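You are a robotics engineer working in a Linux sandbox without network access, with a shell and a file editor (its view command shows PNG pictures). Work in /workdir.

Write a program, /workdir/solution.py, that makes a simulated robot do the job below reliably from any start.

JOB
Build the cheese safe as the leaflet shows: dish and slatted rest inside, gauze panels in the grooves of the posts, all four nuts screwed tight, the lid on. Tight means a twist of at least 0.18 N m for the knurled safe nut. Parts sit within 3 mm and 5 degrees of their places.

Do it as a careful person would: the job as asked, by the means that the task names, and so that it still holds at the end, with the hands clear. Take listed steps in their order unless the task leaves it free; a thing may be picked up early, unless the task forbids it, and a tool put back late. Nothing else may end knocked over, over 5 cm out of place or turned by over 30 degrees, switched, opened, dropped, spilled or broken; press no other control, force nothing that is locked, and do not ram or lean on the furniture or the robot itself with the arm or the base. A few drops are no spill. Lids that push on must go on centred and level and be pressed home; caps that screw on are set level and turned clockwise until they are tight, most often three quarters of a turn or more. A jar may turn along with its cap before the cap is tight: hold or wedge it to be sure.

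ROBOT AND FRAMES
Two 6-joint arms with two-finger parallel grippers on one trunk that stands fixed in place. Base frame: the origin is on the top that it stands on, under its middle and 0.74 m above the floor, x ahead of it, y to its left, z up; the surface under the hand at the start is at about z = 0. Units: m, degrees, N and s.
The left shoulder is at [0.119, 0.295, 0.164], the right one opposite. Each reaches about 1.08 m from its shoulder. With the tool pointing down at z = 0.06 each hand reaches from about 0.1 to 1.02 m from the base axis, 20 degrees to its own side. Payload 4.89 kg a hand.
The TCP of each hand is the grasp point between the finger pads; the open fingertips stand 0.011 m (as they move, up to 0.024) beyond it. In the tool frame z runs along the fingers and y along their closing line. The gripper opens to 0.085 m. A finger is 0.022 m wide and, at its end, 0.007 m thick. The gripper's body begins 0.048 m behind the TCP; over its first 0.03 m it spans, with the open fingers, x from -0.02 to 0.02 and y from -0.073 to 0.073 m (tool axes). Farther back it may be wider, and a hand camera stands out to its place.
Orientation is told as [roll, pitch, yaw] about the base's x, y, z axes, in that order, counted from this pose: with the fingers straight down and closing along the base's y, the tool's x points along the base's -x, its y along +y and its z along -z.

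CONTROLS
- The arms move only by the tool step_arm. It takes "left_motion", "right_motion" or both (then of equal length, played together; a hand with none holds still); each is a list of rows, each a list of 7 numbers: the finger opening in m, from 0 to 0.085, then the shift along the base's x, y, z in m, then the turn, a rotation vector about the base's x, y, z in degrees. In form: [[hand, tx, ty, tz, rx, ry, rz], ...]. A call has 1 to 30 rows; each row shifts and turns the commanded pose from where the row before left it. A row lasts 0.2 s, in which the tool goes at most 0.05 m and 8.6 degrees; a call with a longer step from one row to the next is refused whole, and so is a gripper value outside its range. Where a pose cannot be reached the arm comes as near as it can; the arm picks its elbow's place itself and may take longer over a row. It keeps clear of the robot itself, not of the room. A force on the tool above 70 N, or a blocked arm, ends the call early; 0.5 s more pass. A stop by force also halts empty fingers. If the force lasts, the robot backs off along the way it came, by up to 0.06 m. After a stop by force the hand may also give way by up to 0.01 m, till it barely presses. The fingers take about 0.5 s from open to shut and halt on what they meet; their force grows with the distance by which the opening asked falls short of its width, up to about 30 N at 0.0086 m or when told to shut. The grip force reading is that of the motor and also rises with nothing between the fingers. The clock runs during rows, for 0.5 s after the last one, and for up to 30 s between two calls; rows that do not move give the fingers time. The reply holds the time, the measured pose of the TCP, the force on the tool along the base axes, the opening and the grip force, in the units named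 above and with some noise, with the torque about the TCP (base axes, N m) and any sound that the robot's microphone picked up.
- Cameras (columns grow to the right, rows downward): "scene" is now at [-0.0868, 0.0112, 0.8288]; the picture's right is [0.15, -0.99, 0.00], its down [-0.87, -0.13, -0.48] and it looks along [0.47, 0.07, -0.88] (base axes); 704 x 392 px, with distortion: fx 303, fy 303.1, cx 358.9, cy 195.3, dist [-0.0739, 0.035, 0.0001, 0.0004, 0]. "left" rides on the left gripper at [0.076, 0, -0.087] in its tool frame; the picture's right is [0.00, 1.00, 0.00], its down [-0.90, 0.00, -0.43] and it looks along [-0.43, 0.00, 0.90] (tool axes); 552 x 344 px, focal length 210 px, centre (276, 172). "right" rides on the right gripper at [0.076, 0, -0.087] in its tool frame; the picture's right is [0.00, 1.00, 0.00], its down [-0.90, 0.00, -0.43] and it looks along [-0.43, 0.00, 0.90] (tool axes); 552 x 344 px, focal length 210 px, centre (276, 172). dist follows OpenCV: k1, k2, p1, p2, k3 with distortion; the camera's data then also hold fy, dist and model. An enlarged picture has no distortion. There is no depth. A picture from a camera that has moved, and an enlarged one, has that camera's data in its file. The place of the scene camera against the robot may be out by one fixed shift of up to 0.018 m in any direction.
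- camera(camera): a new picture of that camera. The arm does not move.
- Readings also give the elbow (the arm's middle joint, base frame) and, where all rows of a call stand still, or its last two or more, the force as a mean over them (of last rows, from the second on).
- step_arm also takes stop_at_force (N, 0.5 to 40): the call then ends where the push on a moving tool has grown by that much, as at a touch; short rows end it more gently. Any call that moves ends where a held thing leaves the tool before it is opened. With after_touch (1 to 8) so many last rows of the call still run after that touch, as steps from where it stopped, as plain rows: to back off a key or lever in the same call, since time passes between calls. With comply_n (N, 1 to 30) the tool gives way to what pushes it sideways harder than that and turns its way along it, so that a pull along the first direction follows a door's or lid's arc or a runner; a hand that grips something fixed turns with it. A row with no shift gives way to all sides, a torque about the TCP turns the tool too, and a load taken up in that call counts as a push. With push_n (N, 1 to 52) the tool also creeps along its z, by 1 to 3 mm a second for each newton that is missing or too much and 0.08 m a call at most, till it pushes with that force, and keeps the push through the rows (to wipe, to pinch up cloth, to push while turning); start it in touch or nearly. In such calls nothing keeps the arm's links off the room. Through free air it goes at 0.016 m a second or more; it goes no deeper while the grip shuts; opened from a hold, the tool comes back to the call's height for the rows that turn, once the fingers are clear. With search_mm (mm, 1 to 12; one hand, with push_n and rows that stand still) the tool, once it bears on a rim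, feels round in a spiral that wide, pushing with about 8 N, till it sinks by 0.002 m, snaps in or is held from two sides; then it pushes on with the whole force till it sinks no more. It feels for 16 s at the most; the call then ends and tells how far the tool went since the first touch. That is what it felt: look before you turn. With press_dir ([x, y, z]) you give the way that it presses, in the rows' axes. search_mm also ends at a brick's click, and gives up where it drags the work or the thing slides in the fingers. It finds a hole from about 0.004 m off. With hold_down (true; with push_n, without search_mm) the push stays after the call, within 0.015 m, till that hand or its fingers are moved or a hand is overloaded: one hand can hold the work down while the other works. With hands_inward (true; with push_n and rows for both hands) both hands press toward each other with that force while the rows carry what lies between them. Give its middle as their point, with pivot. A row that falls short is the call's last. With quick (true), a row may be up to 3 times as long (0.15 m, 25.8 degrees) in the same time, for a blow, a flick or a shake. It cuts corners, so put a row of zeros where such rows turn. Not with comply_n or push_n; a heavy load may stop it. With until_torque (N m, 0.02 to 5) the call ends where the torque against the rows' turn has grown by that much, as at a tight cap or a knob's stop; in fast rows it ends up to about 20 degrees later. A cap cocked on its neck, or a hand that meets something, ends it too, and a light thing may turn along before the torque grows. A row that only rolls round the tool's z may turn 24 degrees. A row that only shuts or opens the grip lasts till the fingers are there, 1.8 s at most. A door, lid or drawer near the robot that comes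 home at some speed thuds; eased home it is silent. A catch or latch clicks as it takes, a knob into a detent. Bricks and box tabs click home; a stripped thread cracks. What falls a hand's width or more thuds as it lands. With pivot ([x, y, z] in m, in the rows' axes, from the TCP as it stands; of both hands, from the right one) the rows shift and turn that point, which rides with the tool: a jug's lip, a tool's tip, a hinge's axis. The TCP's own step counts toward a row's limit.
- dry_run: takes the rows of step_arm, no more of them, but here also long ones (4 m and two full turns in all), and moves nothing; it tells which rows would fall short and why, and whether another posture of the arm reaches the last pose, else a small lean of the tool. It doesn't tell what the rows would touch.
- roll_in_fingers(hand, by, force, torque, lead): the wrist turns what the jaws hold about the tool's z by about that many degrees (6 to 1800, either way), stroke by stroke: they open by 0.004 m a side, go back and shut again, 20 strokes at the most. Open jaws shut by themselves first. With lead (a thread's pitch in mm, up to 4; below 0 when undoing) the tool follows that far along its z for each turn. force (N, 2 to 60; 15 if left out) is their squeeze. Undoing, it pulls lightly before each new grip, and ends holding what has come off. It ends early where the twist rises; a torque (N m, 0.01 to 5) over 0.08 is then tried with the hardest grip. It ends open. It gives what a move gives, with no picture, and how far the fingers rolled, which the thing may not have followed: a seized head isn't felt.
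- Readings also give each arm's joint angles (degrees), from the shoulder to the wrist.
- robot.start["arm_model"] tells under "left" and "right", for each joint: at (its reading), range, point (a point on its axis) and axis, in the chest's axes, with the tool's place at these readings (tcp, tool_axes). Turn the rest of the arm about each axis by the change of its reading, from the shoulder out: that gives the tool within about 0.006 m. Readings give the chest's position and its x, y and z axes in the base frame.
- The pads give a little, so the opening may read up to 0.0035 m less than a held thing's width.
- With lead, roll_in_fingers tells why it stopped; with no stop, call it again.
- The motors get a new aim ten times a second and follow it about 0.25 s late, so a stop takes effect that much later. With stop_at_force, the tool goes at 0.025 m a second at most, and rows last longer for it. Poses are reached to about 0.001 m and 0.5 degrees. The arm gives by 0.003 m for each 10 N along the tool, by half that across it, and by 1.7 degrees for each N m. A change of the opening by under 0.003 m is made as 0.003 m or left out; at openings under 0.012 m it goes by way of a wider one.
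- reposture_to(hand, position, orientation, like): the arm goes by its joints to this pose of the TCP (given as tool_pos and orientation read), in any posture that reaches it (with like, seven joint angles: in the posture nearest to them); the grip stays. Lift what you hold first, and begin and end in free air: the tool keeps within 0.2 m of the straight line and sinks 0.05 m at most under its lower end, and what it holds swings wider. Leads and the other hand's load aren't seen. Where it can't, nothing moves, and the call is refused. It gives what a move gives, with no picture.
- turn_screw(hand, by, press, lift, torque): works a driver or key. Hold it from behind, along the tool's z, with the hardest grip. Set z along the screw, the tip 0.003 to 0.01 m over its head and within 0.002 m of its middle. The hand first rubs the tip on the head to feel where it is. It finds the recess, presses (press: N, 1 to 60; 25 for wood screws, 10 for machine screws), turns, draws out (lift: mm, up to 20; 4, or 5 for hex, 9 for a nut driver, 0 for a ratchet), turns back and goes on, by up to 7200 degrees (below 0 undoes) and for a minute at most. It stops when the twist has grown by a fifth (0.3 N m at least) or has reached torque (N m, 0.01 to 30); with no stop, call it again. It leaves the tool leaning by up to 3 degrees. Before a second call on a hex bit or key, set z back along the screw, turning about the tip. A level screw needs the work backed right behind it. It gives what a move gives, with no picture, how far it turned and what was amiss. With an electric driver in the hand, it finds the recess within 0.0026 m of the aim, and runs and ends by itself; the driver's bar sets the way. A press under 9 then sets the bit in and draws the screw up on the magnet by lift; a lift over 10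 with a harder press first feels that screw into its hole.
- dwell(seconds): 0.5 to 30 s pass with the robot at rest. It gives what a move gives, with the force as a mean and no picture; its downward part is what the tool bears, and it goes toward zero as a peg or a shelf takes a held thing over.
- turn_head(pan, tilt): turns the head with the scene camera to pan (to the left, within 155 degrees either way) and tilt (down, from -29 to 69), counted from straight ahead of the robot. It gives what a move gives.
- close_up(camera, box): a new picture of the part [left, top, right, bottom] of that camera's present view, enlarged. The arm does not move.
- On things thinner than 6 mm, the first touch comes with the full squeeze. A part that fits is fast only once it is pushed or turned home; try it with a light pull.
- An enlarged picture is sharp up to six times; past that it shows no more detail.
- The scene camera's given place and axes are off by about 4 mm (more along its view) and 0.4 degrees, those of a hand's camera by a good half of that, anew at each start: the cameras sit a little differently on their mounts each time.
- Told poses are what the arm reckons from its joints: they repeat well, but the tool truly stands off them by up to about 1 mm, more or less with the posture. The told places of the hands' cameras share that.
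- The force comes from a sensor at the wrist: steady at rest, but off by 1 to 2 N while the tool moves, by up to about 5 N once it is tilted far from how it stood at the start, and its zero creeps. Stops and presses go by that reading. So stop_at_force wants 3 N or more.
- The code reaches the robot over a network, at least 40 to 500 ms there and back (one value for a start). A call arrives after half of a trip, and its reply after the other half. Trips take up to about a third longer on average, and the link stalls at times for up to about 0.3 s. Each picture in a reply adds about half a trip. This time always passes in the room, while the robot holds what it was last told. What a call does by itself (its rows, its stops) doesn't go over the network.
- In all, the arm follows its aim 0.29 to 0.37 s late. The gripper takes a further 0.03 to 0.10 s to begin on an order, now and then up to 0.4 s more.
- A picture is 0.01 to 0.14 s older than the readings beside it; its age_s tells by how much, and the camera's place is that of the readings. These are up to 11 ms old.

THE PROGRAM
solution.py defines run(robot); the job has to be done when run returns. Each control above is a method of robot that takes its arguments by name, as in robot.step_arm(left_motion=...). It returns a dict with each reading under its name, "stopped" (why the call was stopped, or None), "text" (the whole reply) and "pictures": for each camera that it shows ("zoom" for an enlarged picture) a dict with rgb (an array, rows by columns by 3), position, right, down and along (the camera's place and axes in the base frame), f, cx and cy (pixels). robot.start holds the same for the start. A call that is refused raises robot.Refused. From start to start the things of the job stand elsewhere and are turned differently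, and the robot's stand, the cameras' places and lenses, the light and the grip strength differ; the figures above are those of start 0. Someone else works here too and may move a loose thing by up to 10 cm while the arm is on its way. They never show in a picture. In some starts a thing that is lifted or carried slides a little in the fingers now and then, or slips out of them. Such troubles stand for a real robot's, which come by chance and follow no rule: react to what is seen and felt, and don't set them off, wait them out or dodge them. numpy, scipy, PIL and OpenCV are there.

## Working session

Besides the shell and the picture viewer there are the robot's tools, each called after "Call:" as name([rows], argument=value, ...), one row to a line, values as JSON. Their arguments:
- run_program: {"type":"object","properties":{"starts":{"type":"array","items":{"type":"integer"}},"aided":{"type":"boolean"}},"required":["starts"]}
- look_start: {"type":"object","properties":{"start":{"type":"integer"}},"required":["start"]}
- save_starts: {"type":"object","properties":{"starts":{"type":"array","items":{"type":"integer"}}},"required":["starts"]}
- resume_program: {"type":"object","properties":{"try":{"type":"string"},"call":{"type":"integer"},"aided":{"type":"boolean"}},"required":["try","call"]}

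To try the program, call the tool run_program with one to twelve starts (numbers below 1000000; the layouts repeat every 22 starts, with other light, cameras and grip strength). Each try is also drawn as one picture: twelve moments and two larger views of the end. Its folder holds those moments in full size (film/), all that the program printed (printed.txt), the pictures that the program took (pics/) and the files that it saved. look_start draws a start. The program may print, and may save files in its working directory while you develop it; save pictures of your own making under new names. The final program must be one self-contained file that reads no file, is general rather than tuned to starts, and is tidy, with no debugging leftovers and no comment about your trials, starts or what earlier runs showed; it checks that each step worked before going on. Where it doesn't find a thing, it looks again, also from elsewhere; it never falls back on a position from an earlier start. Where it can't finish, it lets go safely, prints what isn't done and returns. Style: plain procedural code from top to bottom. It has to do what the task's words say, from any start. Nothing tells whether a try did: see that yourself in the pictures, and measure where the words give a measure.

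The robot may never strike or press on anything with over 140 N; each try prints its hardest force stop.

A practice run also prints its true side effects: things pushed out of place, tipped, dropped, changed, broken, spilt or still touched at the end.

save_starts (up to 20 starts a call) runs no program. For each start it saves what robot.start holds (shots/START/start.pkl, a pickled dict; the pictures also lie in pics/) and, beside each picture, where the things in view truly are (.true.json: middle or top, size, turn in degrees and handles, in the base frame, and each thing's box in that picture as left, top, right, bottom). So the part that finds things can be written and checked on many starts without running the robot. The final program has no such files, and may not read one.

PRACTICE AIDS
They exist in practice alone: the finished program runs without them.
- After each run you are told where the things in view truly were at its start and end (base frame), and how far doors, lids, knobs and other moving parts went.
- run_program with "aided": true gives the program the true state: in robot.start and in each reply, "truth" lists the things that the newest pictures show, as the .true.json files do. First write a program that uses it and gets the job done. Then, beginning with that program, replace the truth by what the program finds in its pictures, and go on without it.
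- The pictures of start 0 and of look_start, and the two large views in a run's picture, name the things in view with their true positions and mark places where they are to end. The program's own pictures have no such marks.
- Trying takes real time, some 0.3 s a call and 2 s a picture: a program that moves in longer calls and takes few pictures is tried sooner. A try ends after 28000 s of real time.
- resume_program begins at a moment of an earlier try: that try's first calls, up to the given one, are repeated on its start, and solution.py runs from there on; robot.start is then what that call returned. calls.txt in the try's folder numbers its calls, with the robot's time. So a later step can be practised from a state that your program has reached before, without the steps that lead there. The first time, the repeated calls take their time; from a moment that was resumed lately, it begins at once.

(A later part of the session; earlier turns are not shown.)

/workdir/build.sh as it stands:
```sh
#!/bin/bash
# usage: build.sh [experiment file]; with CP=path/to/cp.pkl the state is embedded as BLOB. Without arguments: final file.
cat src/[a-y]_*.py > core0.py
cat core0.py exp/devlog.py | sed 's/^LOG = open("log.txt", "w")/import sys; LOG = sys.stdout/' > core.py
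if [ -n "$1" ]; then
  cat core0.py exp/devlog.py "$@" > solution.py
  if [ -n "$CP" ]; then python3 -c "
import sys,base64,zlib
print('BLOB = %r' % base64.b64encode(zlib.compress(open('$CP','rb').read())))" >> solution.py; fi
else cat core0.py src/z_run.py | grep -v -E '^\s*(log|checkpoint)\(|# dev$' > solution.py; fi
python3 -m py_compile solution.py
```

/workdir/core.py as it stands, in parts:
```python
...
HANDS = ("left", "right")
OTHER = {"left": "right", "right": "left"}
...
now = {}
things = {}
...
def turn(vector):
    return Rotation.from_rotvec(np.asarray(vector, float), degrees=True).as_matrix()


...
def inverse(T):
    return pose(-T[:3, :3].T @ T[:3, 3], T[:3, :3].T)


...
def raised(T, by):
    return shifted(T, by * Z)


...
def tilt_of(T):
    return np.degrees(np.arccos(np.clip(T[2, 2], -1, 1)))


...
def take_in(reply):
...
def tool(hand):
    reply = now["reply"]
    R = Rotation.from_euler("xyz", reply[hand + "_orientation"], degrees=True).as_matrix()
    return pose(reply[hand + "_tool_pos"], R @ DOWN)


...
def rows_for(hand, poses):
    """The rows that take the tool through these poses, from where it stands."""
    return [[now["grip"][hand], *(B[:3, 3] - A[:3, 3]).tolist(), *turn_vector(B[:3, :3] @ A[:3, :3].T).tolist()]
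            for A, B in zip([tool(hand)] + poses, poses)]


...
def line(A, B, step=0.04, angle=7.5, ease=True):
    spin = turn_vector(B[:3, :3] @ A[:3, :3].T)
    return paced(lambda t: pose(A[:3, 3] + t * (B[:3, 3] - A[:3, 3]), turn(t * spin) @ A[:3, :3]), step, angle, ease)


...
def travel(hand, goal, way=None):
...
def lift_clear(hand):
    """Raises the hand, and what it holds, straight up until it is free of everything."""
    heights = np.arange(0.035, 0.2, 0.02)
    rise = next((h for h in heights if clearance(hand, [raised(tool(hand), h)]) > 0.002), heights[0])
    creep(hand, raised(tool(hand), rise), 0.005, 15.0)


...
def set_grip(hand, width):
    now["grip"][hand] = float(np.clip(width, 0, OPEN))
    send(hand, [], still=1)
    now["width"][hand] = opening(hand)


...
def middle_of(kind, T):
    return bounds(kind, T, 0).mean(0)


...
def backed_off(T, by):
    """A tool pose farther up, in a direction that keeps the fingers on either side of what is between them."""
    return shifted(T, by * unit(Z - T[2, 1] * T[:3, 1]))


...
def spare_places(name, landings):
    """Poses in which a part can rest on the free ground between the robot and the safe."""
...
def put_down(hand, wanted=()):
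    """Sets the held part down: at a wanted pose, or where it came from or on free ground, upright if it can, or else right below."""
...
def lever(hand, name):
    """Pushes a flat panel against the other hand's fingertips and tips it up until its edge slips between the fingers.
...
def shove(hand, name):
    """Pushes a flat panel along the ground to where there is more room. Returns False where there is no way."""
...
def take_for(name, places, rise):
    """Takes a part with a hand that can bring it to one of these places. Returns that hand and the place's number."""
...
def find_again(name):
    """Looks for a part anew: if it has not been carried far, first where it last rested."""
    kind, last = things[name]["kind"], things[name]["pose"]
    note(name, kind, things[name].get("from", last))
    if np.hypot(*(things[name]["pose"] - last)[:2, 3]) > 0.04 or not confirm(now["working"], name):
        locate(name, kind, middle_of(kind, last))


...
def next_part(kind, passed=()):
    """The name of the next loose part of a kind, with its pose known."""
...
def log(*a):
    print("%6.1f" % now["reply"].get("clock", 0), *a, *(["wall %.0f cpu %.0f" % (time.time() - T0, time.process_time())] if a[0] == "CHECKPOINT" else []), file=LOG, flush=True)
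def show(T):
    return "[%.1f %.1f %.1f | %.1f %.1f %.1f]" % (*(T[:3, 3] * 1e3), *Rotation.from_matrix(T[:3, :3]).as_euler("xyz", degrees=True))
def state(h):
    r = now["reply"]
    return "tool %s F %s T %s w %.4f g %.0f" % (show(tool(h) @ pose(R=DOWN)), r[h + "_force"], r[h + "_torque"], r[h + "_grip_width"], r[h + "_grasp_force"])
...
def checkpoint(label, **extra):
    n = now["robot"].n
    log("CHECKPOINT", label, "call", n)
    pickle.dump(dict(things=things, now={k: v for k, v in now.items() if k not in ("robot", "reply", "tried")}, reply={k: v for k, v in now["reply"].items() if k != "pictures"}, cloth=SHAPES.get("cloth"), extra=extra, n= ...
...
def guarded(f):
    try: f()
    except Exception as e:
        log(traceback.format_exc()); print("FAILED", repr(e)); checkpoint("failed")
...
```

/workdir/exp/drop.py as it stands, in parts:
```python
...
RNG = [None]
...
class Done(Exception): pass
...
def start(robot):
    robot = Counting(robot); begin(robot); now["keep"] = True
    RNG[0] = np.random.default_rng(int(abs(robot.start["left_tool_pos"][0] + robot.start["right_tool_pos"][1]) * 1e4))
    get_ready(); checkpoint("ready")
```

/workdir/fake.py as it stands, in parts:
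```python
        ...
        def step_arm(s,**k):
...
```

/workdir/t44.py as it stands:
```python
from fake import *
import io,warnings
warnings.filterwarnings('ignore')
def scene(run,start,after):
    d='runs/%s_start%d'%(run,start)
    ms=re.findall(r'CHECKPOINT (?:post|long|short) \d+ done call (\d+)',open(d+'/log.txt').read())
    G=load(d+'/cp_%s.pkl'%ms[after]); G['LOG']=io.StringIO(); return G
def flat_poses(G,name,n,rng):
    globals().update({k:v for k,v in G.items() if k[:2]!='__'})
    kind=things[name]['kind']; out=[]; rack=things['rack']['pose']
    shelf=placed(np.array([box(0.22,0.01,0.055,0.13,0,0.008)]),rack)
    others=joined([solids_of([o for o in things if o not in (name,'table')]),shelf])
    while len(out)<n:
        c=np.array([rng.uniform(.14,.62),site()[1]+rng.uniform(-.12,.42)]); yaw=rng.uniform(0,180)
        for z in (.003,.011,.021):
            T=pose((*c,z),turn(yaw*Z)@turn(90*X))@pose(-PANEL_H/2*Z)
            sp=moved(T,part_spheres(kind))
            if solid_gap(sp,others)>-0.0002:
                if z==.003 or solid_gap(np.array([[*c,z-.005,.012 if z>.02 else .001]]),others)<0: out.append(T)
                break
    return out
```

```bash
cd /workdir && cat src/c_arm.py
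```

```text
# ---------------------------------------------------------------- the arms' shape and clearance

WRIST, OFFSET, UPPER, FORE, SHOULDER_Z = 0.2423, 0.134, 0.425, 0.392, 0.164
ROLL_LIMIT, MARGIN = 171.0, 0.016
BRUSHED, LEEWAYS = ("post", "long", "short", "mast", "cloth"), (0.0, 0.004, 0.009)
WATCH = {"left": (70, 60), "right": (-48, -60)}


def tip_reach(width):
    """How far the fingertips stand beyond the TCP at this opening."""
    return 0.0244 - 0.0572 * (1 - np.sqrt(1 - (width / 0.1144 - 0.087) ** 2))


def posture(hand, T):
    """Where the arm's joints stand for this tool pose, or None when it is out of reach."""
    side, foot = SIDE[hand], now["foot"][hand]
    wrist = T[:3, 3] - WRIST * T[:3, 2]
    span = np.hypot(*(wrist - foot)[:2])
    if span < OFFSET + 0.012:
        return None
    pan = np.arctan2(wrist[1] - foot[1], wrist[0] - foot[0]) + side * np.arcsin(OFFSET / span)
    out, across = np.array([np.cos(pan), np.sin(pan), 0]), np.array([-np.sin(pan), np.cos(pan), 0])
    link = np.cross(T[:3, 2], across)
    if np.linalg.norm(link) < 0.3:
        return None
    link = unit(link)
    heel = wrist - 0.1 * link
    r, h = (heel - foot) @ out, heel[2] - SHOULDER_Z
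    reach = np.hypot(r, h)
    if not 0.15 < reach < 0.80:
        return None
    lift = np.arctan2(h, r) + np.arccos((UPPER ** 2 + reach ** 2 - FORE ** 2) / (2 * UPPER * reach))
    if not -15 < np.degrees(lift) < 170:
        return None
    shoulder = foot + SHOULDER_Z * Z
    return {"pan": np.degrees(pan), "inward": -side * across, "shoulder": shoulder, "wrist": wrist, "heel": heel,
            "elbow": shoulder + UPPER * (np.cos(lift) * out + np.sin(lift) * Z),
            "roll": np.degrees(np.arctan2(-link @ T[:3, 1], -link @ T[:3, 0]))}


def beads(a, b, radius, count):
    """Spheres in a row, each as x, y, z and radius."""
    return np.c_[np.linspace(a, b, count), np.full(count, radius)]


@functools.cache
def hand_spheres(width):
    tip, w = tip_reach(width), width / 2
    spheres = [beads((0, 0, -0.24), (0, 0, -0.12), 0.041, 6), beads((0, -0.02, -0.085), (0, 0.02, -0.085), 0.026, 3),
               beads((0, -0.008, -0.066), (0, 0.008, -0.066), 0.02, 2), beads((-0.045, 0, -0.103), (0.08, 0, -0.1), 0.021, 6)]
    for s in (-1, 1):
        for x in (-0.0075, 0, 0.0075):
            spheres.append(beads((x, s * (w + 0.0035), tip - 0.0035), (x, s * (w + 0.0035), tip - 0.009), 0.0037, 2))
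        for x in (-0.005, 0.005):
            spheres.append(beads((x, s * (w + 0.0063), tip - 0.012), (x, s * (w + 0.0063), tip - 0.04), 0.0068, 5))
            spheres.append(beads((x, s * (w + 0.018), tip - 0.052), (x, s * (0.054 + 0.1 * w), -0.058 - 0.5 * w), 0.013, 4))
    return np.vstack(spheres)


def moved(T, spheres):
    return np.c_[apply(T, spheres[:, :3]), spheres[:, 3]]


def arm_spheres(p):
    """The shoulder with the upper arm, and the rest of the arm up to the wrist."""
    s, e, n = p["shoulder"], p["elbow"], p["inward"]
    upper = [beads(s, s + 0.155 * n, 0.062, 7), beads(s + 0.138 * n, e + 0.138 * n, 0.052, 12),
             beads(s - 0.12 * Z, s - 0.04 * Z, 0.072, 3)]
    end = p["heel"] - 0.127 * n
    lower = [beads(e + 0.15 * n, e, 0.062, 4), beads(e, end + 0.036 * unit(end - e), 0.043, 13),
             beads(p["heel"] - 0.15 * n, p["heel"], 0.044, 5), beads(p["heel"], p["wrist"], 0.046, 4)]
    return np.vstack(upper), np.vstack(lower)


def part_spheres(kind):
    """Spheres that fill a part's solids."""
    spheres = []
    for solid in SHAPES[kind]["solids"]:
        radius = min(solid[3:6].min(), 0.012)
        half = solid[3:6] - radius
        axes = [np.linspace(-h, h, int(np.ceil(2 * h / 0.016)) + 1) for h in half]
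        grid = np.stack(np.meshgrid(*axes), -1).reshape(-1, 3)
        if solid[6]:
            grid[:, :2] *= np.minimum(half[0] / (np.hypot(grid[:, :1], grid[:, 1:2]) + 1e-9), 1)
        spheres.append(np.c_[grid + solid[:3], np.full(len(grid), radius)])
    return np.vstack(spheres)


def sphere_gap(a, b):
    return (np.linalg.norm(a[:, None, :3] - b[None, :, :3], axis=2) - a[:, 3:] - b[:, 3]).min()


def placed(solids, T):
    """Solids at a pose: their axes, middles, half sizes, and which of them are round."""
    return np.tile(T[:3, :3], (len(solids), 1, 1)), apply(T, solids[:, :3]), solids[:, 3:6], solids[:, 6] > 0


def joined(each):
    return [np.concatenate(column) for column in zip(placed(np.zeros((0, 7)), np.eye(4)), *each)]


def solids_of(names, leeway=0.0):
    """The solids of these things; those that may be brushed are made smaller by the leeway."""
    parts = [(things[name]["kind"], things[name]["pose"]) for name in names]
    return joined([placed(SHAPES[kind]["solids"] - (kind in BRUSHED) * leeway * np.array([0, 0, 0, 1, 1, 1, 0]), T) for kind, T in parts])


def solid_gap(spheres, solids):
    axes, middle, half, is_round = solids
    if not len(middle):
        return 1.0
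    local = np.abs((spheres[None, :, :3] - middle[:, None]) @ axes)
    local[is_round, :, 0] = np.hypot(local[is_round, :, 0], local[is_round, :, 1])
    local[is_round, :, 1] = -1
    out = local - half[:, None]
    return (np.linalg.norm(np.maximum(out, 0), axis=2) + np.minimum(out.max(2), 0) - spheres[:, 3]).min()


def whole_arm(hand, T, width):
    """The spheres of an arm that has its tool at this pose."""
    p = posture(hand, T)
    return np.vstack([moved(T, hand_spheres(width)), *(arm_spheres(p) if p else ())])


def clearance(hand, poses, width=None, ignore=(), load=True, alone=False):
    """The least gap between the arm, with what it holds, and everything else, over these poses; alone, the other arm does not count."""
    held = now["held"][hand]
    solids = solids_of([name for name in things if name not in [*ignore, held and held["name"]]], now["leeway"])
    mine = hand_spheres(now["width"][hand] if width is None else width)
    cargo = moved(held["pose"], part_spheres(things[held["name"]]["kind"])) if held and load else np.zeros((0, 4))
    others = None if alone else whole_arm(OTHER[hand], tool(OTHER[hand]), now["width"][OTHER[hand]])
    least = 1.0
    for T in poses:
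        p = posture(hand, T)
        if p is None or abs(p["roll"]) > ROLL_LIMIT:
            return -1.0
        upper, lower = arm_spheres(p)
        end = moved(T, np.vstack([mine, cargo]))
        everything = np.vstack([upper[:-3], lower, end])
        least = min(least, solid_gap(everything, solids), sphere_gap(end, upper) - 0.005,
                    1.0 if alone else sphere_gap(everything, others) - 0.02)
        if least < -0.02:
            break
    return least


# ---------------------------------------------------------------- moving

def take_in(reply):
    if "left_tool_pos" in reply:
        now["reply"] = reply
        for hand, held in now["held"].items():
            if held:
                things[held["name"]]["pose"] = tool(hand) @ held["pose"]
    return reply


def tool(hand):
    reply = now["reply"]
    R = Rotation.from_euler("xyz", reply[hand + "_orientation"], degrees=True).as_matrix()
    return pose(reply[hand + "_tool_pos"], R @ DOWN)


def opening(hand):
    return now["reply"][hand + "_grip_width"]


def force(hand):
    return np.array(now["reply"][hand + "_force"])


def is_holding(hand):
    held = now["held"][hand]
    return held is not None and abs(opening(hand) + 0.0008 - held["width"]) < 0.0035


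def rows_for(hand, poses):
    """The rows that take the tool through these poses, from where it stands."""
    return [[now["grip"][hand], *(B[:3, 3] - A[:3, 3]).tolist(), *turn_vector(B[:3, :3] @ A[:3, :3].T).tolist()]
            for A, B in zip([tool(hand)] + poses, poses)]


def send(hand, poses, still=2, **options):
    """Plays the poses as rows. Returns False when the call was stopped."""
    rows = rows_for(hand, poses) + [[now["grip"][hand], 0, 0, 0, 0, 0, 0]] * still
    for first in range(0, len(rows), 30):
        stopped = take_in(now["robot"].step_arm(**{hand + "_motion": rows[first:first + 30]}, **options))["stopped"]
        if now["held"][hand] and not is_holding(hand):
            name, now["held"][hand] = now["held"][hand]["name"], None
            log("SLIP", name, state(hand), stopped and stopped[:60], now["reply"].get("sound"))
            raise Trouble("the %s slipped out of the fingers" % name)
        if stopped:
            log("STOP", stopped[:90] if "as was asked" in stopped else "HARD " + stopped, state(hand), now["reply"].get("sound") or "")
            return False
    return True


def paced(curve, step, angle, ease=True):
    """Poses along a curve on 0 to 1, at most this far apart, with a soft start and end."""
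    marks = np.linspace(0, 1, 13)
    probes = [curve(t) for t in marks]
    cost = [max(d / step, a / angle, 1e-9) for d, a in (apart(A, B) for A, B in zip(probes, probes[1:]))]
    total = np.r_[0, np.cumsum(cost)]
    count = int(np.ceil(total[-1]))
    weights = [0.5] + [1.0] * (count - 1) + [0.5] if ease and total[-1] > 0.5 else [1.0] * count
    return [curve(t) for t in np.interp(np.cumsum(weights) / sum(weights) * total[-1], total, marks)]


def line(A, B, step=0.04, angle=7.5, ease=True):
    spin = turn_vector(B[:3, :3] @ A[:3, :3].T)
    return paced(lambda t: pose(A[:3, 3] + t * (B[:3, 3] - A[:3, 3]), turn(t * spin) @ A[:3, :3]), step, angle, ease)


def arc(hand, A, B):
    """The way from A to B round the arm's foot, turning the hand the way that its last joint allows."""
    foot, ends = now["foot"][hand], []
    for T in (A, B):
        p = posture(hand, T)
        if p is None:
            return None
        upright = swing(T[:3, 2], -Z) @ T[:3, :3] @ DOWN
        guess = p["pan"] + p["roll"]
        yaw = guess + wrap(yaw_of(upright) - guess)
        x, y, _ = p["wrist"] - foot
        ends.append(np.r_[np.hypot(x, y), np.arctan2(y, x), T[2, 3], yaw, turn_vector(turn(-yaw * Z) @ T[:3, :3] @ DOWN)])

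    def curve(t):
        v = ends[0] + t * (ends[1] - ends[0])
        R = turn(v[3] * Z) @ turn(v[4:]) @ DOWN
        place = foot + v[0] * np.array([np.cos(v[1]), np.sin(v[1]), 0]) + WRIST * R[:, 2]
        return pose((place[0], place[1], v[2]), R)
    return paced(curve, 0.045, 8.2)


def shortfall(hand, way, ends, enough):
    """By how much a way misses its margin; near a cramped end the margin is no wider than the room there."""
    worst, least = 0.0, min([0.009] + [room - 0.002 for _, room in ends])
    halves = [pose((P[:3, 3] + Q[:3, 3]) / 2, turn(turn_vector(Q[:3, :3] @ P[:3, :3].T) / 2) @ P[:3, :3]) for P, Q in zip(way, way[1:])]
    for T in way[::-1] + halves:
        margin = min([MARGIN] + [room - 0.002 + 0.25 * np.hypot(*(T - end)[:2, 3]) for end, room in ends])
        room = clearance(hand, [T])
        worst = max(worst, margin - room if room > least else 1.0)
        if worst > enough:
            break
    return worst


def route(hand, goal, start=None):
    """The lowest clear way to the goal: up, across and down. None when there is none."""
    start = tool(hand) if start is None else start
    if clearance(hand, [goal]) < 0:
        return None
    ends = [(T, clearance(hand, [T]) - now["leeway"]) for T in (start, goal)]
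    low = min(start[2, 3], goal[2, 3])
    heights = [(start[2, 3], goal[2, 3])] + [(max(z, start[2, 3]), max(z, goal[2, 3])) for z in np.arange(low + 0.04, 0.5, 0.04)]
    best = (MARGIN, None)
    for za, zb in heights:
        A, B = raised(start, za - start[2, 3]), raised(goal, zb - goal[2, 3])
        across = arc(hand, A, B)
        if across is not None:
            way = (line(start, A) if za > start[2, 3] else []) + across + (line(B, goal) if zb > goal[2, 3] else [])
            best = min(best, (shortfall(hand, [start] + way, ends, best[0]), way), key=lambda b: b[0])
            if best[0] <= 0:
                break
    return best[1]


def detour(hand, goal):
    """A way to the goal through a pose in the open, for where there is no plain one. None when there is none."""
    for pan, (reach, height) in itertools.product((0, -25, 25), ((0.42, 0.3), (0.34, 0.16))):
        between = pose(now["foot"][hand] + turn(pan * Z) @ (reach, -SIDE[hand] * OFFSET, height), pointing(pan))
        second = route(hand, goal, between)
        first = second and route(hand, between)
        if first:
            return first + second
    return None


def is_taken(hand, way):
    """Whether the robot itself would take this way to its end."""
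    way = way[::-1][::len(way) // 28 + 1][::-1]
    return "fall short" not in now["robot"].dry_run(**{hand + "_motion": rows_for(hand, way)})["text"]


def give_leeway():
    """Lets the arms pass closer to things from now on. Returns False when they may come no closer."""
    before, now["leeway"] = now["leeway"], min((leeway for leeway in LEEWAYS if leeway > now["leeway"]), default=LEEWAYS[-1])
    log("LEEWAY", now["leeway"])
    return now["leeway"] > before


def travel(hand, goal, way=None):
    way = way or route(hand, goal) or detour(hand, goal)
    while way is None:
        if not give_leeway():
            raise Trouble("the %s arm has no clear way" % hand)
        way = route(hand, goal) or detour(hand, goal)
    arrived = send(hand, way)
    distance, angle = apart(tool(hand), goal)
    if not arrived or distance > 0.006 or angle > 2.5:
        raise Trouble("the %s arm did not arrive" % hand)


def creep(hand, goal, step=0.001, limit=4.0):
    """Moves in a straight line. Returns False where the tool touched something on the way."""
    return send(hand, line(tool(hand), goal, step, 1.0, ease=False), stop_at_force=limit)


def lift_clear(hand):
    """Raises the hand, and what it holds, straight up until it is free of everything."""
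    heights = np.arange(0.035, 0.2, 0.02)
    rise = next((h for h in heights if clearance(hand, [raised(tool(hand), h)]) > 0.002), heights[0])
    creep(hand, raised(tool(hand), rise), 0.005, 15.0)


def straighten(hand):
    """Brings an arm that stands with its shoulder or elbow turned over into the posture that all ways are planned for."""
    for pan, reach, height in itertools.product((0, 25, -25, 50), (0.36, 0.26), (0.42, 0.5)):
        p = posture(hand, tool(hand))
        if p and np.linalg.norm(p["elbow"] - now["reply"][hand + "_elbow"]) < 0.1:
            return
        place = now["foot"][hand] + turn(pan * Z) @ (reach, -SIDE[hand] * OFFSET, height)
        like = [-SIDE[hand] * pan, 0, 0, 90, 90, 90, -SIDE[hand] * pan]
        try:
            take_in(now["robot"].reposture_to(hand=hand, position=place.tolist(), orientation=[0, 0, 0], like=like))
        except now["robot"].Refused:
            continue
    raise Trouble("the %s arm stands turned over" % hand)


def site():
    """The free ground between the trays, where both arms reach all of the safe."""
    return np.array([0.41, (things["rack"]["pose"][1, 3] + things["tray"]["pose"][1, 3]) / 2, 0])


def park(hand):
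    """Takes an arm out of the other's way; where it can, so that its camera watches the site from the side."""
    goals = [viewpoint(site() + 0.15 * Z, 0.44, yaw, 52) for yaw in WATCH[hand]]
    goals += [pose((0.5, site()[1] + SIDE[hand] * aside, 0.37), DOWN) for aside in (0.4, 0.35, 0.3, 0.25, 0.2, 0.15)]
    for goal in goals:
        way = clearance(hand, [goal]) > 0.015 and route(hand, goal)
        if way and is_taken(hand, way):
            return travel(hand, goal, way)


def work_with(hand):
    if now["working"] != hand:
        park(OTHER[hand])
        now["working"] = hand


def set_grip(hand, width):
    now["grip"][hand] = float(np.clip(width, 0, OPEN))
    send(hand, [], still=1)
    now["width"][hand] = opening(hand)


def begin(robot):
    things.clear()
    SHAPES["safe"] = SHAPES["base"]
    now.clear()
    now.update(robot=robot, reply=robot.start, held=dict.fromkeys(HANDS), grip=dict.fromkeys(HANDS, OPEN),
               width=dict.fromkeys(HANDS, OPEN), mount={hand: np.eye(4) for hand in HANDS}, built={}, working=None, leeway=0.0)
    now.update({"first seen": {}, "set aside": [], "missed": 0, "deadline": PATIENCE, "chance": np.random.default_rng(0)})
    chest = np.array(robot.start["chest position"]) * (1, 1, 0)
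    now["foot"] = {hand: chest + robot.start["arm_model"][hand]["point"][0] for hand in HANDS}
    note("mast", "mast", pose(chest - 0.02 * X))
    note("table", "table", np.eye(4))
```

```bash
cd /workdir && cat > exp/h2.py <<'EOF'
DROPS = {}
LIMIT = 470
ALL_LEVERS = LEVERS.copy()
STAND = np.array([[(0, 68, 0), (0, 68, .0035), (20, 68, .0035), (45, 68, .0035), (70, 70, .003), (86, 78, .001), (86, 78, -.02)]])
MODE, CHUNK, CURRENT = [0], [True], [None]
_send, _take_tipped, _put_down = send, take_tipped, put_down
class TimeUp(Exception): pass
def truth(name):
    kind = things[name]["kind"]; m = middle_of(kind, things[name]["pose"])
    L = sorted([t for t in now.get("truth") or [] if kind in t["name"]], key=lambda t: np.linalg.norm(np.array(t["centre"]) - m))
    log("STATE", name, np.round(m, 3), show(things[name]["pose"]), "TRUE", [(t["centre"], t["yaw"], t["tilt"]) for t in L[:1]])
def send(hand, poses, still=2, **o):
    if now["reply"]["clock"] > LIMIT + 25: raise TimeUp()
    if o.get("stop_at_force") == 30.0 and CHUNK[0]:
        rows = rows_for(hand, poses); other = OTHER[hand]
        log("stroke rows", len(rows))
        for i in range(0, len(rows), 6):
            r = take_in(now["robot"].step_arm(**{hand + "_motion": rows[i:i + 6]}, **o))
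            log("chunk", i, "lag", show(inverse(poses[min(i + 5, len(rows) - 1)]) @ tool(hand)), state(hand), "| stop F", r[other + "_force"], r["stopped"], r.get("sound") or "")
            now["robot"].camera(camera=other); truth(CURRENT[0])
            if r["stopped"]: return False
        return True
    return _send(hand, poses, still, **o)
def take_tipped(hand, name, grasp):
    now["robot"].camera(camera=OTHER[hand]); truth(name)
    if MODE[0] == 2:
        send(hand, line(tool(hand), backed_off(tool(hand), 0.04), 0.015))
        raise Done()
    _take_tipped(hand, name, grasp)
def lay(name):
    rng = RNG[0]
    places = [raised(p, 0.012) for p in spare_places(name, [turn(s * 40 * X) for s in (1, -1)])]
    rng.shuffle(places)
    hand, k = take_for(name, places[:14], 0.02)
    if not hand: hand, k = take_for(name, places, 0.02)
    if not hand: return log("NO LAY", name)
    travel(hand, places[k] @ inverse(now["held"][hand]["pose"]))
    now["held"][hand] = None; del things[name]["from"]; set_grip(hand, 0.085)
    send(hand, line(tool(hand), raised(tool(hand), 0.1)))
    log("DROPPED", name, show(things[name]["pose"]))
    find_again(name); truth(name)
def run(robot):
    global LEVERS
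    def body():
        global LEVERS
        start(robot); rng = RNG[0]; MODE[0] = int(rng.integers(3))
        now.update(leeway=0.0, missed=0, tried=[], deadline=LIMIT + 30)
        name = CURRENT[0] = next_part("long" if rng.random() < 0.5 else "short")
        for cycle in range(8):
            if now["reply"]["clock"] > LIMIT - 70: break
            LEVERS = [ALL_LEVERS[:1], ALL_LEVERS[1:], STAND][MODE[0]]
            now.update(leeway=0.0, missed=0)
            try:
                if abs(things[name]["pose"][2, 1]) < 0.97:
                    if now["reply"]["clock"] > LIMIT - 100: break
                    lay(name)
                    if abs(things[name]["pose"][2, 1]) < 0.97: log("NOT FLAT"); continue
                checkpoint("flat " + name)
                log("MODE", MODE[0])
                if any(lever(hand, name) for hand in HANDS): log("RESULT levered mode", MODE[0])
                elif any(shove(hand, name) for hand in HANDS):
                    log("RESULT shoved"); find_again(name); truth(name); continue
                else: log("RESULT no plan mode", MODE[0]); MODE[0] = (MODE[0] + 1) % 3; continue
            except Done: log("RESULT stand done")
            except Trouble as t:
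                log("RESULT TROUBLE mode", MODE[0], t)
                hand = now["working"]
                if now["held"][hand]: lift_clear(hand); put_down(hand)
                set_grip(hand, 0.04); lift_clear(hand)
            find_again(name); truth(name)
            log("RESULT tilt %.0f mode" % tilt_of(things[name]["pose"]), MODE[0])
            MODE[0] = (MODE[0] + 1) % 3; CHUNK[0] = cycle < 1 or rng.random() < 0.4
    guarded(body)
EOF
./build.sh exp/drop.py exp/h2.py && cat fake.py | head -80 && cat t47.py
```

```text
"""kinematic fake robot for code-path tests: exec's solution.py with vision stubbed"""
import sys, pickle, re, numpy as np, time
from scipy.spatial.transform import Rotation
def load(cp):
    G={'__name__':'sol'}; src=open('/workdir/solution.py').read().replace('LOG = open("log.txt", "w")','import sys; LOG = sys.stdout')
    exec(compile(src,'solution.py','exec'),G)
    d=pickle.load(open(cp,'rb')); now=G['now']; things=G['things']
    things.update(d['things']); now.update(d['now']); now['reply']=dict(d['reply'])
    now.setdefault('missed',0); now['tried']=[]; now.setdefault('set aside',[]); now.setdefault('chance',np.random.default_rng(0)); now.setdefault('leeway',0.)
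    if d['cloth']: G['SHAPES']['cloth']=d['cloth']
    G['SHAPES']['safe']=G['merged']([('base',np.eye(4)),*now['built'].values()])
    class R:
        n=0
        class Refused(Exception): pass
        def dry_run(s,**k): return {'text':'ok'}
        def step_arm(s,**k):
            r=dict(now['reply']); r['stopped']=None
            for h in ('left','right'):
                rows=k.get(h+'_motion')
                if rows is None: continue
                assert 0<len(rows)<=30,len(rows)
                p=np.array(r[h+'_tool_pos'],float); Q=Rotation.from_euler('xyz',r[h+'_orientation'],degrees=True)
                for row in rows:
                    assert np.linalg.norm(row[1:4])<=0.0501 and (np.linalg.norm(row[4:])<=8.61 or 'until_torque' in k or len(rows)==15),row
                    p=p+row[1:4]; Q=Rotation.from_rotvec(row[4:],degrees=True)*Q
                w=rows[-1][0]
                if w==0:
                    near=min((t for t in things.values() if t['kind'] in G['GRIPS']),key=lambda t:np.linalg.norm(G['middle_of'](t['kind'],t['pose'])-p)-0.8*G['size_of'](t['kind']))
                    w=G['GRIPS'][near['kind']][2] if not now['held'][h] else now['held'][h]['width']
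                r[h+'_tool_pos']=p.tolist(); r[h+'_orientation']=Q.as_euler('xyz',degrees=True).tolist(); r[h+'_grip_width']=w
                r['clock']+=0.2*len(rows)+0.7
            return r
    now['robot']=R()
    G['measure']=lambda *a,**k: True
    G['confirm']=lambda hand,name: True
    G['checkpoint']=lambda *a,**k: None
    G['_locate']=lambda *a: None
    return G
from t44 import *
def last_cp(run,start,label):
    d='runs/%s_start%d'%(run,start)
    ms=re.findall(r'CHECKPOINT %s.* call (\d+)'%label,open(d+'/log.txt').read())
    return d+'/cp_%s.pkl'%ms[-1]
for run,start,label,kind in (('040',268,'trouble','long'),('040',277,'trouble','short'),('038',261,'stuck','long'),('030',241,'(?:stuck|trouble)','short')):
    try: G=load(last_cp(run,start,label))
    except Exception as e: print(start,e); continue
    globals().update({k:v for k,v in G.items() if k[:2]!='__'})
    if 'rack' not in things or things['rack']['kind']!='stand': print('old',things.get('rack',{}).get('kind')); things['rack']['kind']='stand'
    now['leeway']=0.0; now['missed']=0
    name=[n for n in things if things[n]['kind']==kind and abs(things[n]['pose'][2,1])>0.9][0]
    print('==',start,name,show(things[name]['pose'])); t=time.time()
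    try: print(raise_panel(name), show(things[name]['pose']))
    except Trouble as e: print('trouble',e)
    print('cpu %.1f'%(time.time()-t))
```

```bash
cd /workdir && cat src/e_find.py && cat lg.sh && grep -h "CHECKPOINT ready" runs/040_start*/log.txt
```

```text
# ---------------------------------------------------------------- looking

TABLE = (0.0, 0.75, -0.6, 0.72)
GOOD = 0.36

# For each kind: the height that it usually stands at, how far it may then lean, and the turns that look different.
STANDS = {
    "safe": (0.0, 0.15, range(0, 180, 3)), "dish": (0.004, 10.0, [0]), "rest": (0.004, 4.0, range(0, 180, 4)),
    "post": (TRAY_TOP, 1.0, range(0, 360, 10)), "long": (TRAY_TOP, 1.0, range(0, 180, 3)),
    "short": (TRAY_TOP, 1.0, range(0, 180, 3)), "frame": (0.018, 0.5, range(0, 180, 3)),
    "lid": (TRAY_TOP, 1.0, range(0, 180, 3)), "nut": (0.004, 6.0, [0]), "rack": (0.0, 0.15, range(0, 360, 3)),
}


def angle_between(a, b):
    return np.degrees(np.arccos(np.clip(unit(a) @ unit(b), -1, 1)))


def view_is_free(hand, T, target, ignore):
    eye = (T @ CAMERA)[:3, 3]
    arms = [p for p in (posture(hand, T), posture(OTHER[hand], tool(OTHER[hand]))) if p]
    spheres = np.vstack([np.vstack(arm_spheres(p)) for p in arms] + [moved(tool(OTHER[hand]), hand_spheres(OPEN))])
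    others = solids_of([name for name in things if name not in ignore])
    return sphere_gap(beads(target, eye, 0.01, 12)[:-3], spheres) > 0 and not hidden(eye, target[None], others)[0]


def look_at(hand, target, distance, earlier=(), ignore=(), face=None):
    """Brings a hand's camera to where it sees the target: from another side than in the earlier pictures, and a face not edge-on."""
    roll, options = posture(hand, tool(hand))["roll"], []
    for farther, lean, yaw in itertools.product((0, 0.05), (10, -12, 34, 52), range(-180, 180, 20)):
        T = viewpoint(target, distance + farther, yaw, lean)
        p, ray = posture(hand, T), (T @ CAMERA)[:3, 3] - target
        if p and all(angle_between(ray, camera_of(pic)[:3, 3] - target) > 21 for pic in earlier):
            cost = abs(p["roll"] - roll) / 120 + abs(p["roll"]) / 300 + abs(lean - 10) / 40 + 30 * farther
            edge_on = 0.0 if face is None else max(0.35 - abs(unit(ray) @ face), 0)
            options.append((cost + 6 * edge_on + 5 * (not view_is_free(hand, T, target, ignore)), T))
    for _, T in sorted(options, key=lambda option: option[0]):
        way = clearance(hand, [T]) > 0.015 and route(hand, T)
        if way and is_taken(hand, way):
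            return send(hand, way)
    return False


def fits(kind, T, pics, slack, ignore=(), **options):
    """The part's pose in the pictures and how sure that is, which is less where the colour is not the part's."""
    T, share = fit(kind, T, pics, slack, ignore=ignore, **options)
    colour = max(colour_share(kind, T, pic, ignore) for pic in pics)
    log("   fit", kind, show(T), "share %.2f" % share, now.get("weak"), "colour %.2f" % colour, "zoom %.1f" % (pics[-1]["f"] / FOCAL))
    return T, share * min(0.6 + 0.7 * colour, 1.0)


def slack_of(kind, shift, lean):
    """How far the pose of a part that stands about upright may be off."""
    spin = 0.001 if kind in ROUND else min(np.degrees(shift / np.abs(SHAPES[kind]["points"][:, 0]).max()), 6)
    return shift, shift, min(shift, 0.0006 + 0.0006 * lean), lean, 0.1 if kind in PANELS else lean, spin


def measure(hand, name, shift):
    """Fits a thing in a close picture near its known pose. Returns the picture, or None when the thing is not there."""
    kind, T = things[name]["kind"], things[name]["pose"]
    pic = picture(hand, bounds(kind, T, 0.004 + 2 * shift))
    slack = slack_of(kind, shift, 0.7 if kind in ROUND else STANDS[kind][1]) if tilt_of(T) < 5 else (0.0012,) * 3 + (0.7,) * 3
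    T, share = fits(kind, T, [pic], slack, [name], axes=T[:3, :3])
    if share < GOOD:
        return None
    things[name]["pose"] = T
    return pic


def spot(hand, kind, pic, area):
    """Searches an area of a picture for an upright thing and checks the best matches in close pictures."""
    height, lean, yaws = STANDS[kind]
    slack = (0.003,) * 3 + slack_of(kind, 0.003, lean)[3:]
    matches = [fits(kind, T, [pic], slack) for T in search(kind, pic, area, pose(height * Z), yaws)]
    for T, share in sorted(matches, key=lambda match: -match[1]):
        if share > 0.7 * GOOD:
            close = picture(hand, bounds(kind, T, 0.012))
            T, share = fits(kind, T, [close], slack)
            if share > GOOD + 0.05:
                now["first seen"][kind] = close
                return note(kind, kind, T)


def area_round(place, radius):
    return (max(place[0] - radius, TABLE[0]), min(place[0] + radius, TABLE[1]),
            max(place[1] - radius, TABLE[2]), min(place[1] + radius, TABLE[3]))


def two_views(hand, name, kind, place, radius, distance, face=None):
    """Pictures a place from two sides."""
    corners, pics = place + (radius + 0.8 * size_of(kind)) * np.array(list(itertools.product((-1, 1), (-1, 1), (-0.3, 0.3)))), []
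    for _ in range(2):
        if look_at(hand, place, distance, pics, [name], face):
            pics.append(picture(hand, corners))
    return pics


def look_alikes(kind, T):
    """A pose of a part, and the other poses that are easily taken for it."""
    middle = pose(middle_of(kind, np.eye(4)))
    spins = {"post": [90 * Z, 180 * Z, 270 * Z], "short": [90 * Y], "dish": [180 * X]}.get(kind, [])
    poses = [T] + [T @ middle @ pose(R=turn(spin)) @ inverse(middle) for spin in spins]
    if kind == "nut":
        poses.append(T @ NUT_TURNED_OVER)
        poses += [pose(middle_of(kind, T), turn(yaw * Z) @ turn(90 * Y)) @ inverse(middle) for yaw in range(0, 360, 30)]
    return poses


def identify(name, kind, pics, starts):
    """The likeliest pose of a part near these first guesses, any way up, and how sure that is."""
    apart_from = [other for other in things if other not in (name, "cloth", "furniture") and not (things[other]["kind"] == kind == "nut")]
    options, others = [], solids_of(apart_from)
    for T in starts:
        if kind == "nut" and len(options) > 2 and max(option[1] for option in options) > 0.56:
            break
        for shift, lean in ((0.003, 7) if kind == "nut" else (0.002, 5), (0.002, 2)):
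            T, share = fits(kind, T, pics, (shift,) * 3 + (lean,) * 3, [name])
        gap = solid_gap(moved(T, part_spheres(kind)), others)
        share *= gap > -0.03
        log("option", show(T), "%.2f gap %.1f" % (share, gap * 1e3))
        options.append((share - 25 * np.clip(abs(gap), 0.0015, 0.005), share, T))
    _, share, T = max(options, key=lambda option: option[0])
    if kind in OVERTURNS and T[2, 2] < 0:
        T = T @ OVERTURNS[kind]
    if kind in ROUND:
        T[:3, :3] = turn(np.degrees(np.arctan2(T[1, 2], T[0, 2])) * Z) @ turn(tilt_of(T) * Y)
    if tilt_of(T) < (18 if kind in ROUND else 4):
        level = pose(middle_of(kind, T), yaw=yaw_of(T)) @ pose(-middle_of(kind, np.eye(4)))
        level, level_share = fits(kind, level, pics, (0.002,) * 3 + (0.01, 0.01, 1), [name])
        T, share = (level, level_share) if level_share > share - 0.04 else (T, share)
    log("inspected", name, len(pics), show(T), "%.2f" % share, "hunt", now["hunt"].round(2))
    built = [middle_of(kind, things["safe"]["pose"] @ there) for other, there in now["built"].values() if other == kind]
    return T, share * all(np.linalg.norm(middle_of(kind, T) - middle) > 0.015 for middle in built)


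def confirm(hand, name):
    """Looks closely at a thing that is thought to lie at its noted place, and forgets it when it is not there."""
    kind, T = things[name]["kind"], things[name]["pose"]
    for _ in range(2):
        place, share = middle_of(kind, T), 0.0
        pics = two_views(hand, name, kind, place, 0.02, 0.135 + 1.3 * size_of(kind), T[:3, 1] if kind in PANELS else None)
        keep_pics(name, pics, now.get("keep"), place, 0.02)  # dev
        if pics:
            noted = [T @ pose(R=turn(lean * X)) for lean in ((0, -7, 7) if kind in PANELS else (0,))]
            T, share = identify(name, kind, pics, noted + look_alikes(kind, hunt(kind, pics, place, 0.02, [name])[0]))
        if not 0.8 * GOOD < share < 0.55 or np.linalg.norm(middle_of(kind, T) - place) < 0.02:
            break
    if share < GOOD + 0.06:
        del things[name]
        return False
    for other in [n for n in things if things[n]["kind"] == kind and np.linalg.norm(middle_of(kind, things[n]["pose"]) - middle_of(kind, T)) < 0.015]:
        del things[other]
    note(name, kind, T)
    return True


def guesses(name, kind, pics, place):
    """Poses round a place at which these pictures may show a part, the likeliest first."""
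    spots = [spot for pic in pics for spot in brass_spots(pic, area_round(place, 0.2))] if kind == "nut" else []
    log("spots", np.round(spots, 3).tolist())
    twice = [(a + b) / 2 for a, b in itertools.combinations(spots, 2) if np.linalg.norm(a - b) < 0.02]
    once = [a for a in spots if all(np.linalg.norm(a - b) > 0.02 for b in twice)]
    keep_pics(name, pics, now.get("keep"), place, 0.13)  # dev
    hunted = [identify(name, kind, pics, look_alikes(kind, T)[:4]) for T in hunt(kind, pics, place, 0.13, [name])] if pics else []
    likely = [T for T, share in sorted(hunted, key=lambda match: -match[1])[:2] if share > 0.8 * GOOD]
    return [pose(spot * (1, 1, 0)) for spot in twice] + likely + [pose(spot * (1, 1, 0)) for spot in once[:2]]


def locate(name, kind, near):
    """Looks for a thing round a place, and then over the table in ever wider circles."""
    things.pop(name, None)
    near = np.array([near[0], near[1], 0.03])
    cells = [np.array([x, y, 0.03]) for x in (0.12, 0.32, 0.52) for y in np.arange(-0.48, 0.7, 0.2)]
    cells = [cell for cell in sorted(cells, key=lambda cell: np.linalg.norm(cell - near)) if np.linalg.norm(cell - near) < 0.5]
    for place in [near] + cells:
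        if not in_time():
            break
        if now["working"] is None or SIDE[now["working"]] * place[1] < -0.12 and not any(now["held"].values()):
            work_with("left" if place[1] > 0 else "right")
        for T in guesses(name, kind, two_views(now["working"], name, kind, place, 0.13, 0.33), place):
            note(name, kind, T)
            if confirm(now["working"], name):
                return
    raise Trouble("the %s was not found" % name)


def lookout(hand, target):
    """A high tool pose from which the camera sees the target, with the arm's first joint as it stands."""
    wrist = now["foot"][hand] + turn(posture(hand, tool(hand))["pan"] * Z) @ (0.38, -SIDE[hand] * OFFSET, 0.63)
    R = DOWN
    for _ in range(4):
        eye = wrist + R @ (CAMERA[:3, 3] + WRIST * Z)
        R = swing(DOWN @ CAMERA[:3, :3] @ unit([0, -0.25, 1]), unit(target - eye)) @ DOWN
    return pose(wrist + WRIST * R[:, 2], R)


def survey(hand, wanted, area):
    """Looks over an area from above, without swinging the shoulder across things that are not yet known."""
    middle = np.array([area[0] + area[1], area[2] + area[3], 0.06]) / 2
    for offset in ((0, 0, 0), (-0.12, 0, 0), (0.12, 0, 0), (0, 0.15, 0), (0, -0.15, 0)):
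        send(hand, arc(hand, tool(hand), lookout(hand, middle + offset)) or [])
        pic = picture(hand)
        for name in wanted:
            if name not in things:
                spot(hand, name, pic, area)
        if all(name in things for name in wanted):
            return pic
    raise Trouble("the %s was not found" % " and the ".join(name for name in wanted if name not in things))


def note_cloth(pic):
    """Notes a heap of blue cloth as a hill of cylinders, so that the arms keep off it."""
    cell = 0.004
    grid, uv, shown = ground_grid(pic, TABLE[:2] + (TABLE[2] - 0.15, 0.0), 0.02, cell)
    mask = np.uint8((sample(likeness(pic, "blue"), uv) > 0.15) & shown)
    count, labels, sizes, _ = cv2.connectedComponentsWithStats(cv2.morphologyEx(mask, cv2.MORPH_CLOSE, np.ones((5, 5))))
    heaps = [k for k in range(1, count) if sizes[k, 4] * cell ** 2 > 0.008]
    if not heaps:
        return
    rim = max(cv2.findContours(np.uint8(labels == max(heaps, key=lambda k: sizes[k, 4])), cv2.RETR_EXTERNAL, cv2.CHAIN_APPROX_NONE)[0], key=len)
    depth = cv2.distanceTransform(cv2.drawContours(0 * mask, [rim], 0, 1, -1), cv2.DIST_L2, 5) * cell
    solids = []
    for inset, height in ((0.004, 0.03), (0.025, 0.065), (0.045, 0.10), (0.06, 0.13)):
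        left = depth - inset
        for _ in range(6 if inset < 0.01 else 2):
            i, j = np.unravel_index(left.argmax(), left.shape)
            if left[i, j] > 0.004:
                solids.append(cylinder(*grid[i, j, :2], left[i, j], 0, height))
                left = cv2.circle(left, (int(j), int(i)), int(left[i, j] / cell), 0, -1)
    SHAPES["cloth"] = shape(solids)
    note("cloth", "cloth", np.eye(4))


def brass_spots(pic, area):
    """The middles of the nut-sized brass patches that a picture shows in the area, but for those of known things."""
    cell = 0.0015
    grid, uv, shown = ground_grid(pic, area, 0.013, cell)
    brass = np.float32((sample(likeness(pic, "brass") - likeness(pic, "wood"), uv) > 0.1) & shown)
    disc = cv2.getStructuringElement(cv2.MORPH_ELLIPSE, (17, 17))
    filled, spots = cv2.filter2D(brass, -1, disc / disc.sum()), []
    while filled.max() > 0.35 and len(spots) < 8:
        i, j = np.unravel_index(filled.argmax(), filled.shape)
        near = np.linalg.norm(grid - grid[i, j], axis=2) < 0.018
        spots.append(grid[near & (brass > 0)].mean(0))
        filled[np.linalg.norm(grid - spots[-1], axis=2) < 0.023] = 0
    known = solids_of([name for name in things if things[name]["kind"] in ("nut", "safe")])
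    return [spot for spot in spots if not hidden(camera_of(pic)[:3, 3], spot[None], known)[0]]


def calibrate(hand):
    """Finds how the camera sits on its hand, from views of the base with the hand rolled, and from a touch on it."""
    above, pics = things["safe"]["pose"][:3, 3] + 0.25 * Z, []
    pan = posture(hand, pose(above, DOWN))["pan"]
    for roll in (-120, 120, 0):
        T = pose(above, pointing(pan + roll))
        way = route(hand, T)
        if way:
            travel(hand, T, way)
            pic = picture(hand, bounds("safe", things["safe"]["pose"], 0.012))
            seen, share = fits("safe", things["safe"]["pose"], [pic], (0.004,) * 3 + (0.3, 0.3, 2.0), ["safe"])
            if share > GOOD:
                things["safe"]["pose"] = seen
                pics.append(pic)
    if len(pics) < 2:
        raise Trouble("the %s camera has no good view of the base" % hand)
    base, _ = fits("safe", things["safe"]["pose"], pics, (0.003, 0.003, 0.002, 0.1, 0.1, 1.0), ["safe"], calibrate=True)
    things["safe"]["pose"] = base
    touches = [base @ pose((0.042 * side, 0, BASE_TOP + tip_reach(0)), pointing(yaw)) for side in (1, -1) for yaw in (90, -90)]
    touch = max(touches, key=lambda T: min(clearance(hand, [raised(T, h) for h in (0.01, 0.08, 0.15)], 0.0), 0.012) - apart(T, tool(hand))[1] / 1e5)
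    set_grip(hand, 0.0)
    travel(hand, raised(touch, 0.018))
    if creep(hand, raised(touch, -0.015)):
        raise Trouble("the %s hand did not feel the base" % hand)
    error = tool(hand)[2, 3] - touch[2, 3]
    send(hand, line(tool(hand), raised(touch, 0.15), 0.03), still=0)
    if abs(error) > 0.014:
        raise Trouble("the %s hand felt the base at a wrong height" % hand)
    things["safe"]["pose"] = raised(base, error)
    now["mount"][hand] = inverse(CAMERA) @ pose(-error * Z) @ CAMERA @ now["mount"][hand]
    log("mount", hand, show(now["mount"][hand]), len(pics), "touch error %.1f" % (error * 1e3), show(things["safe"]["pose"]))


#!/bin/bash
# lg.sh run start [from-pattern] : log without the fit lines
grep -v '   fit ' runs/$1_start$2/log.txt | sed -E -e 's/stopped in row/row/; s/the force on the tool changed by as much as was asked; *(the *)?[a-z]*/touch/; s/ w 0\.0([0-9]{3}) g [0-9]+/ w\1/' ${NT:+-e 's/tool \[[^]]*\] //'} | awk -v p="$3" 'p==""||f||$0~p{f=1;print}' | grep -v -E '^  +[A-Za-z^~]|^Trace|^$' | cut -c1-${W:-200}
 115.1 CHECKPOINT ready call 50 wall 373 cpu 14
 114.6 CHECKPOINT ready call 50 wall 358 cpu 15
 118.7 CHECKPOINT ready call 49 wall 390 cpu 15
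 129.7 CHECKPOINT ready call 50 wall 419 cpu 16
 124.8 CHECKPOINT ready call 50 wall 413 cpu 17
 130.1 CHECKPOINT ready call 51 wall 419 cpu 17
 119.3 CHECKPOINT ready call 50 wall 387 cpu 16
 126.3 CHECKPOINT ready call 50 wall 406 cpu 16
 128.5 CHECKPOINT ready call 49 wall 421 cpu 15
 128.7 CHECKPOINT ready call 51 wall 434 cpu 19
 122.2 CHECKPOINT ready call 50 wall 388 cpu 17
 136.3 CHECKPOINT ready call 50 wall 420 cpu 15
```

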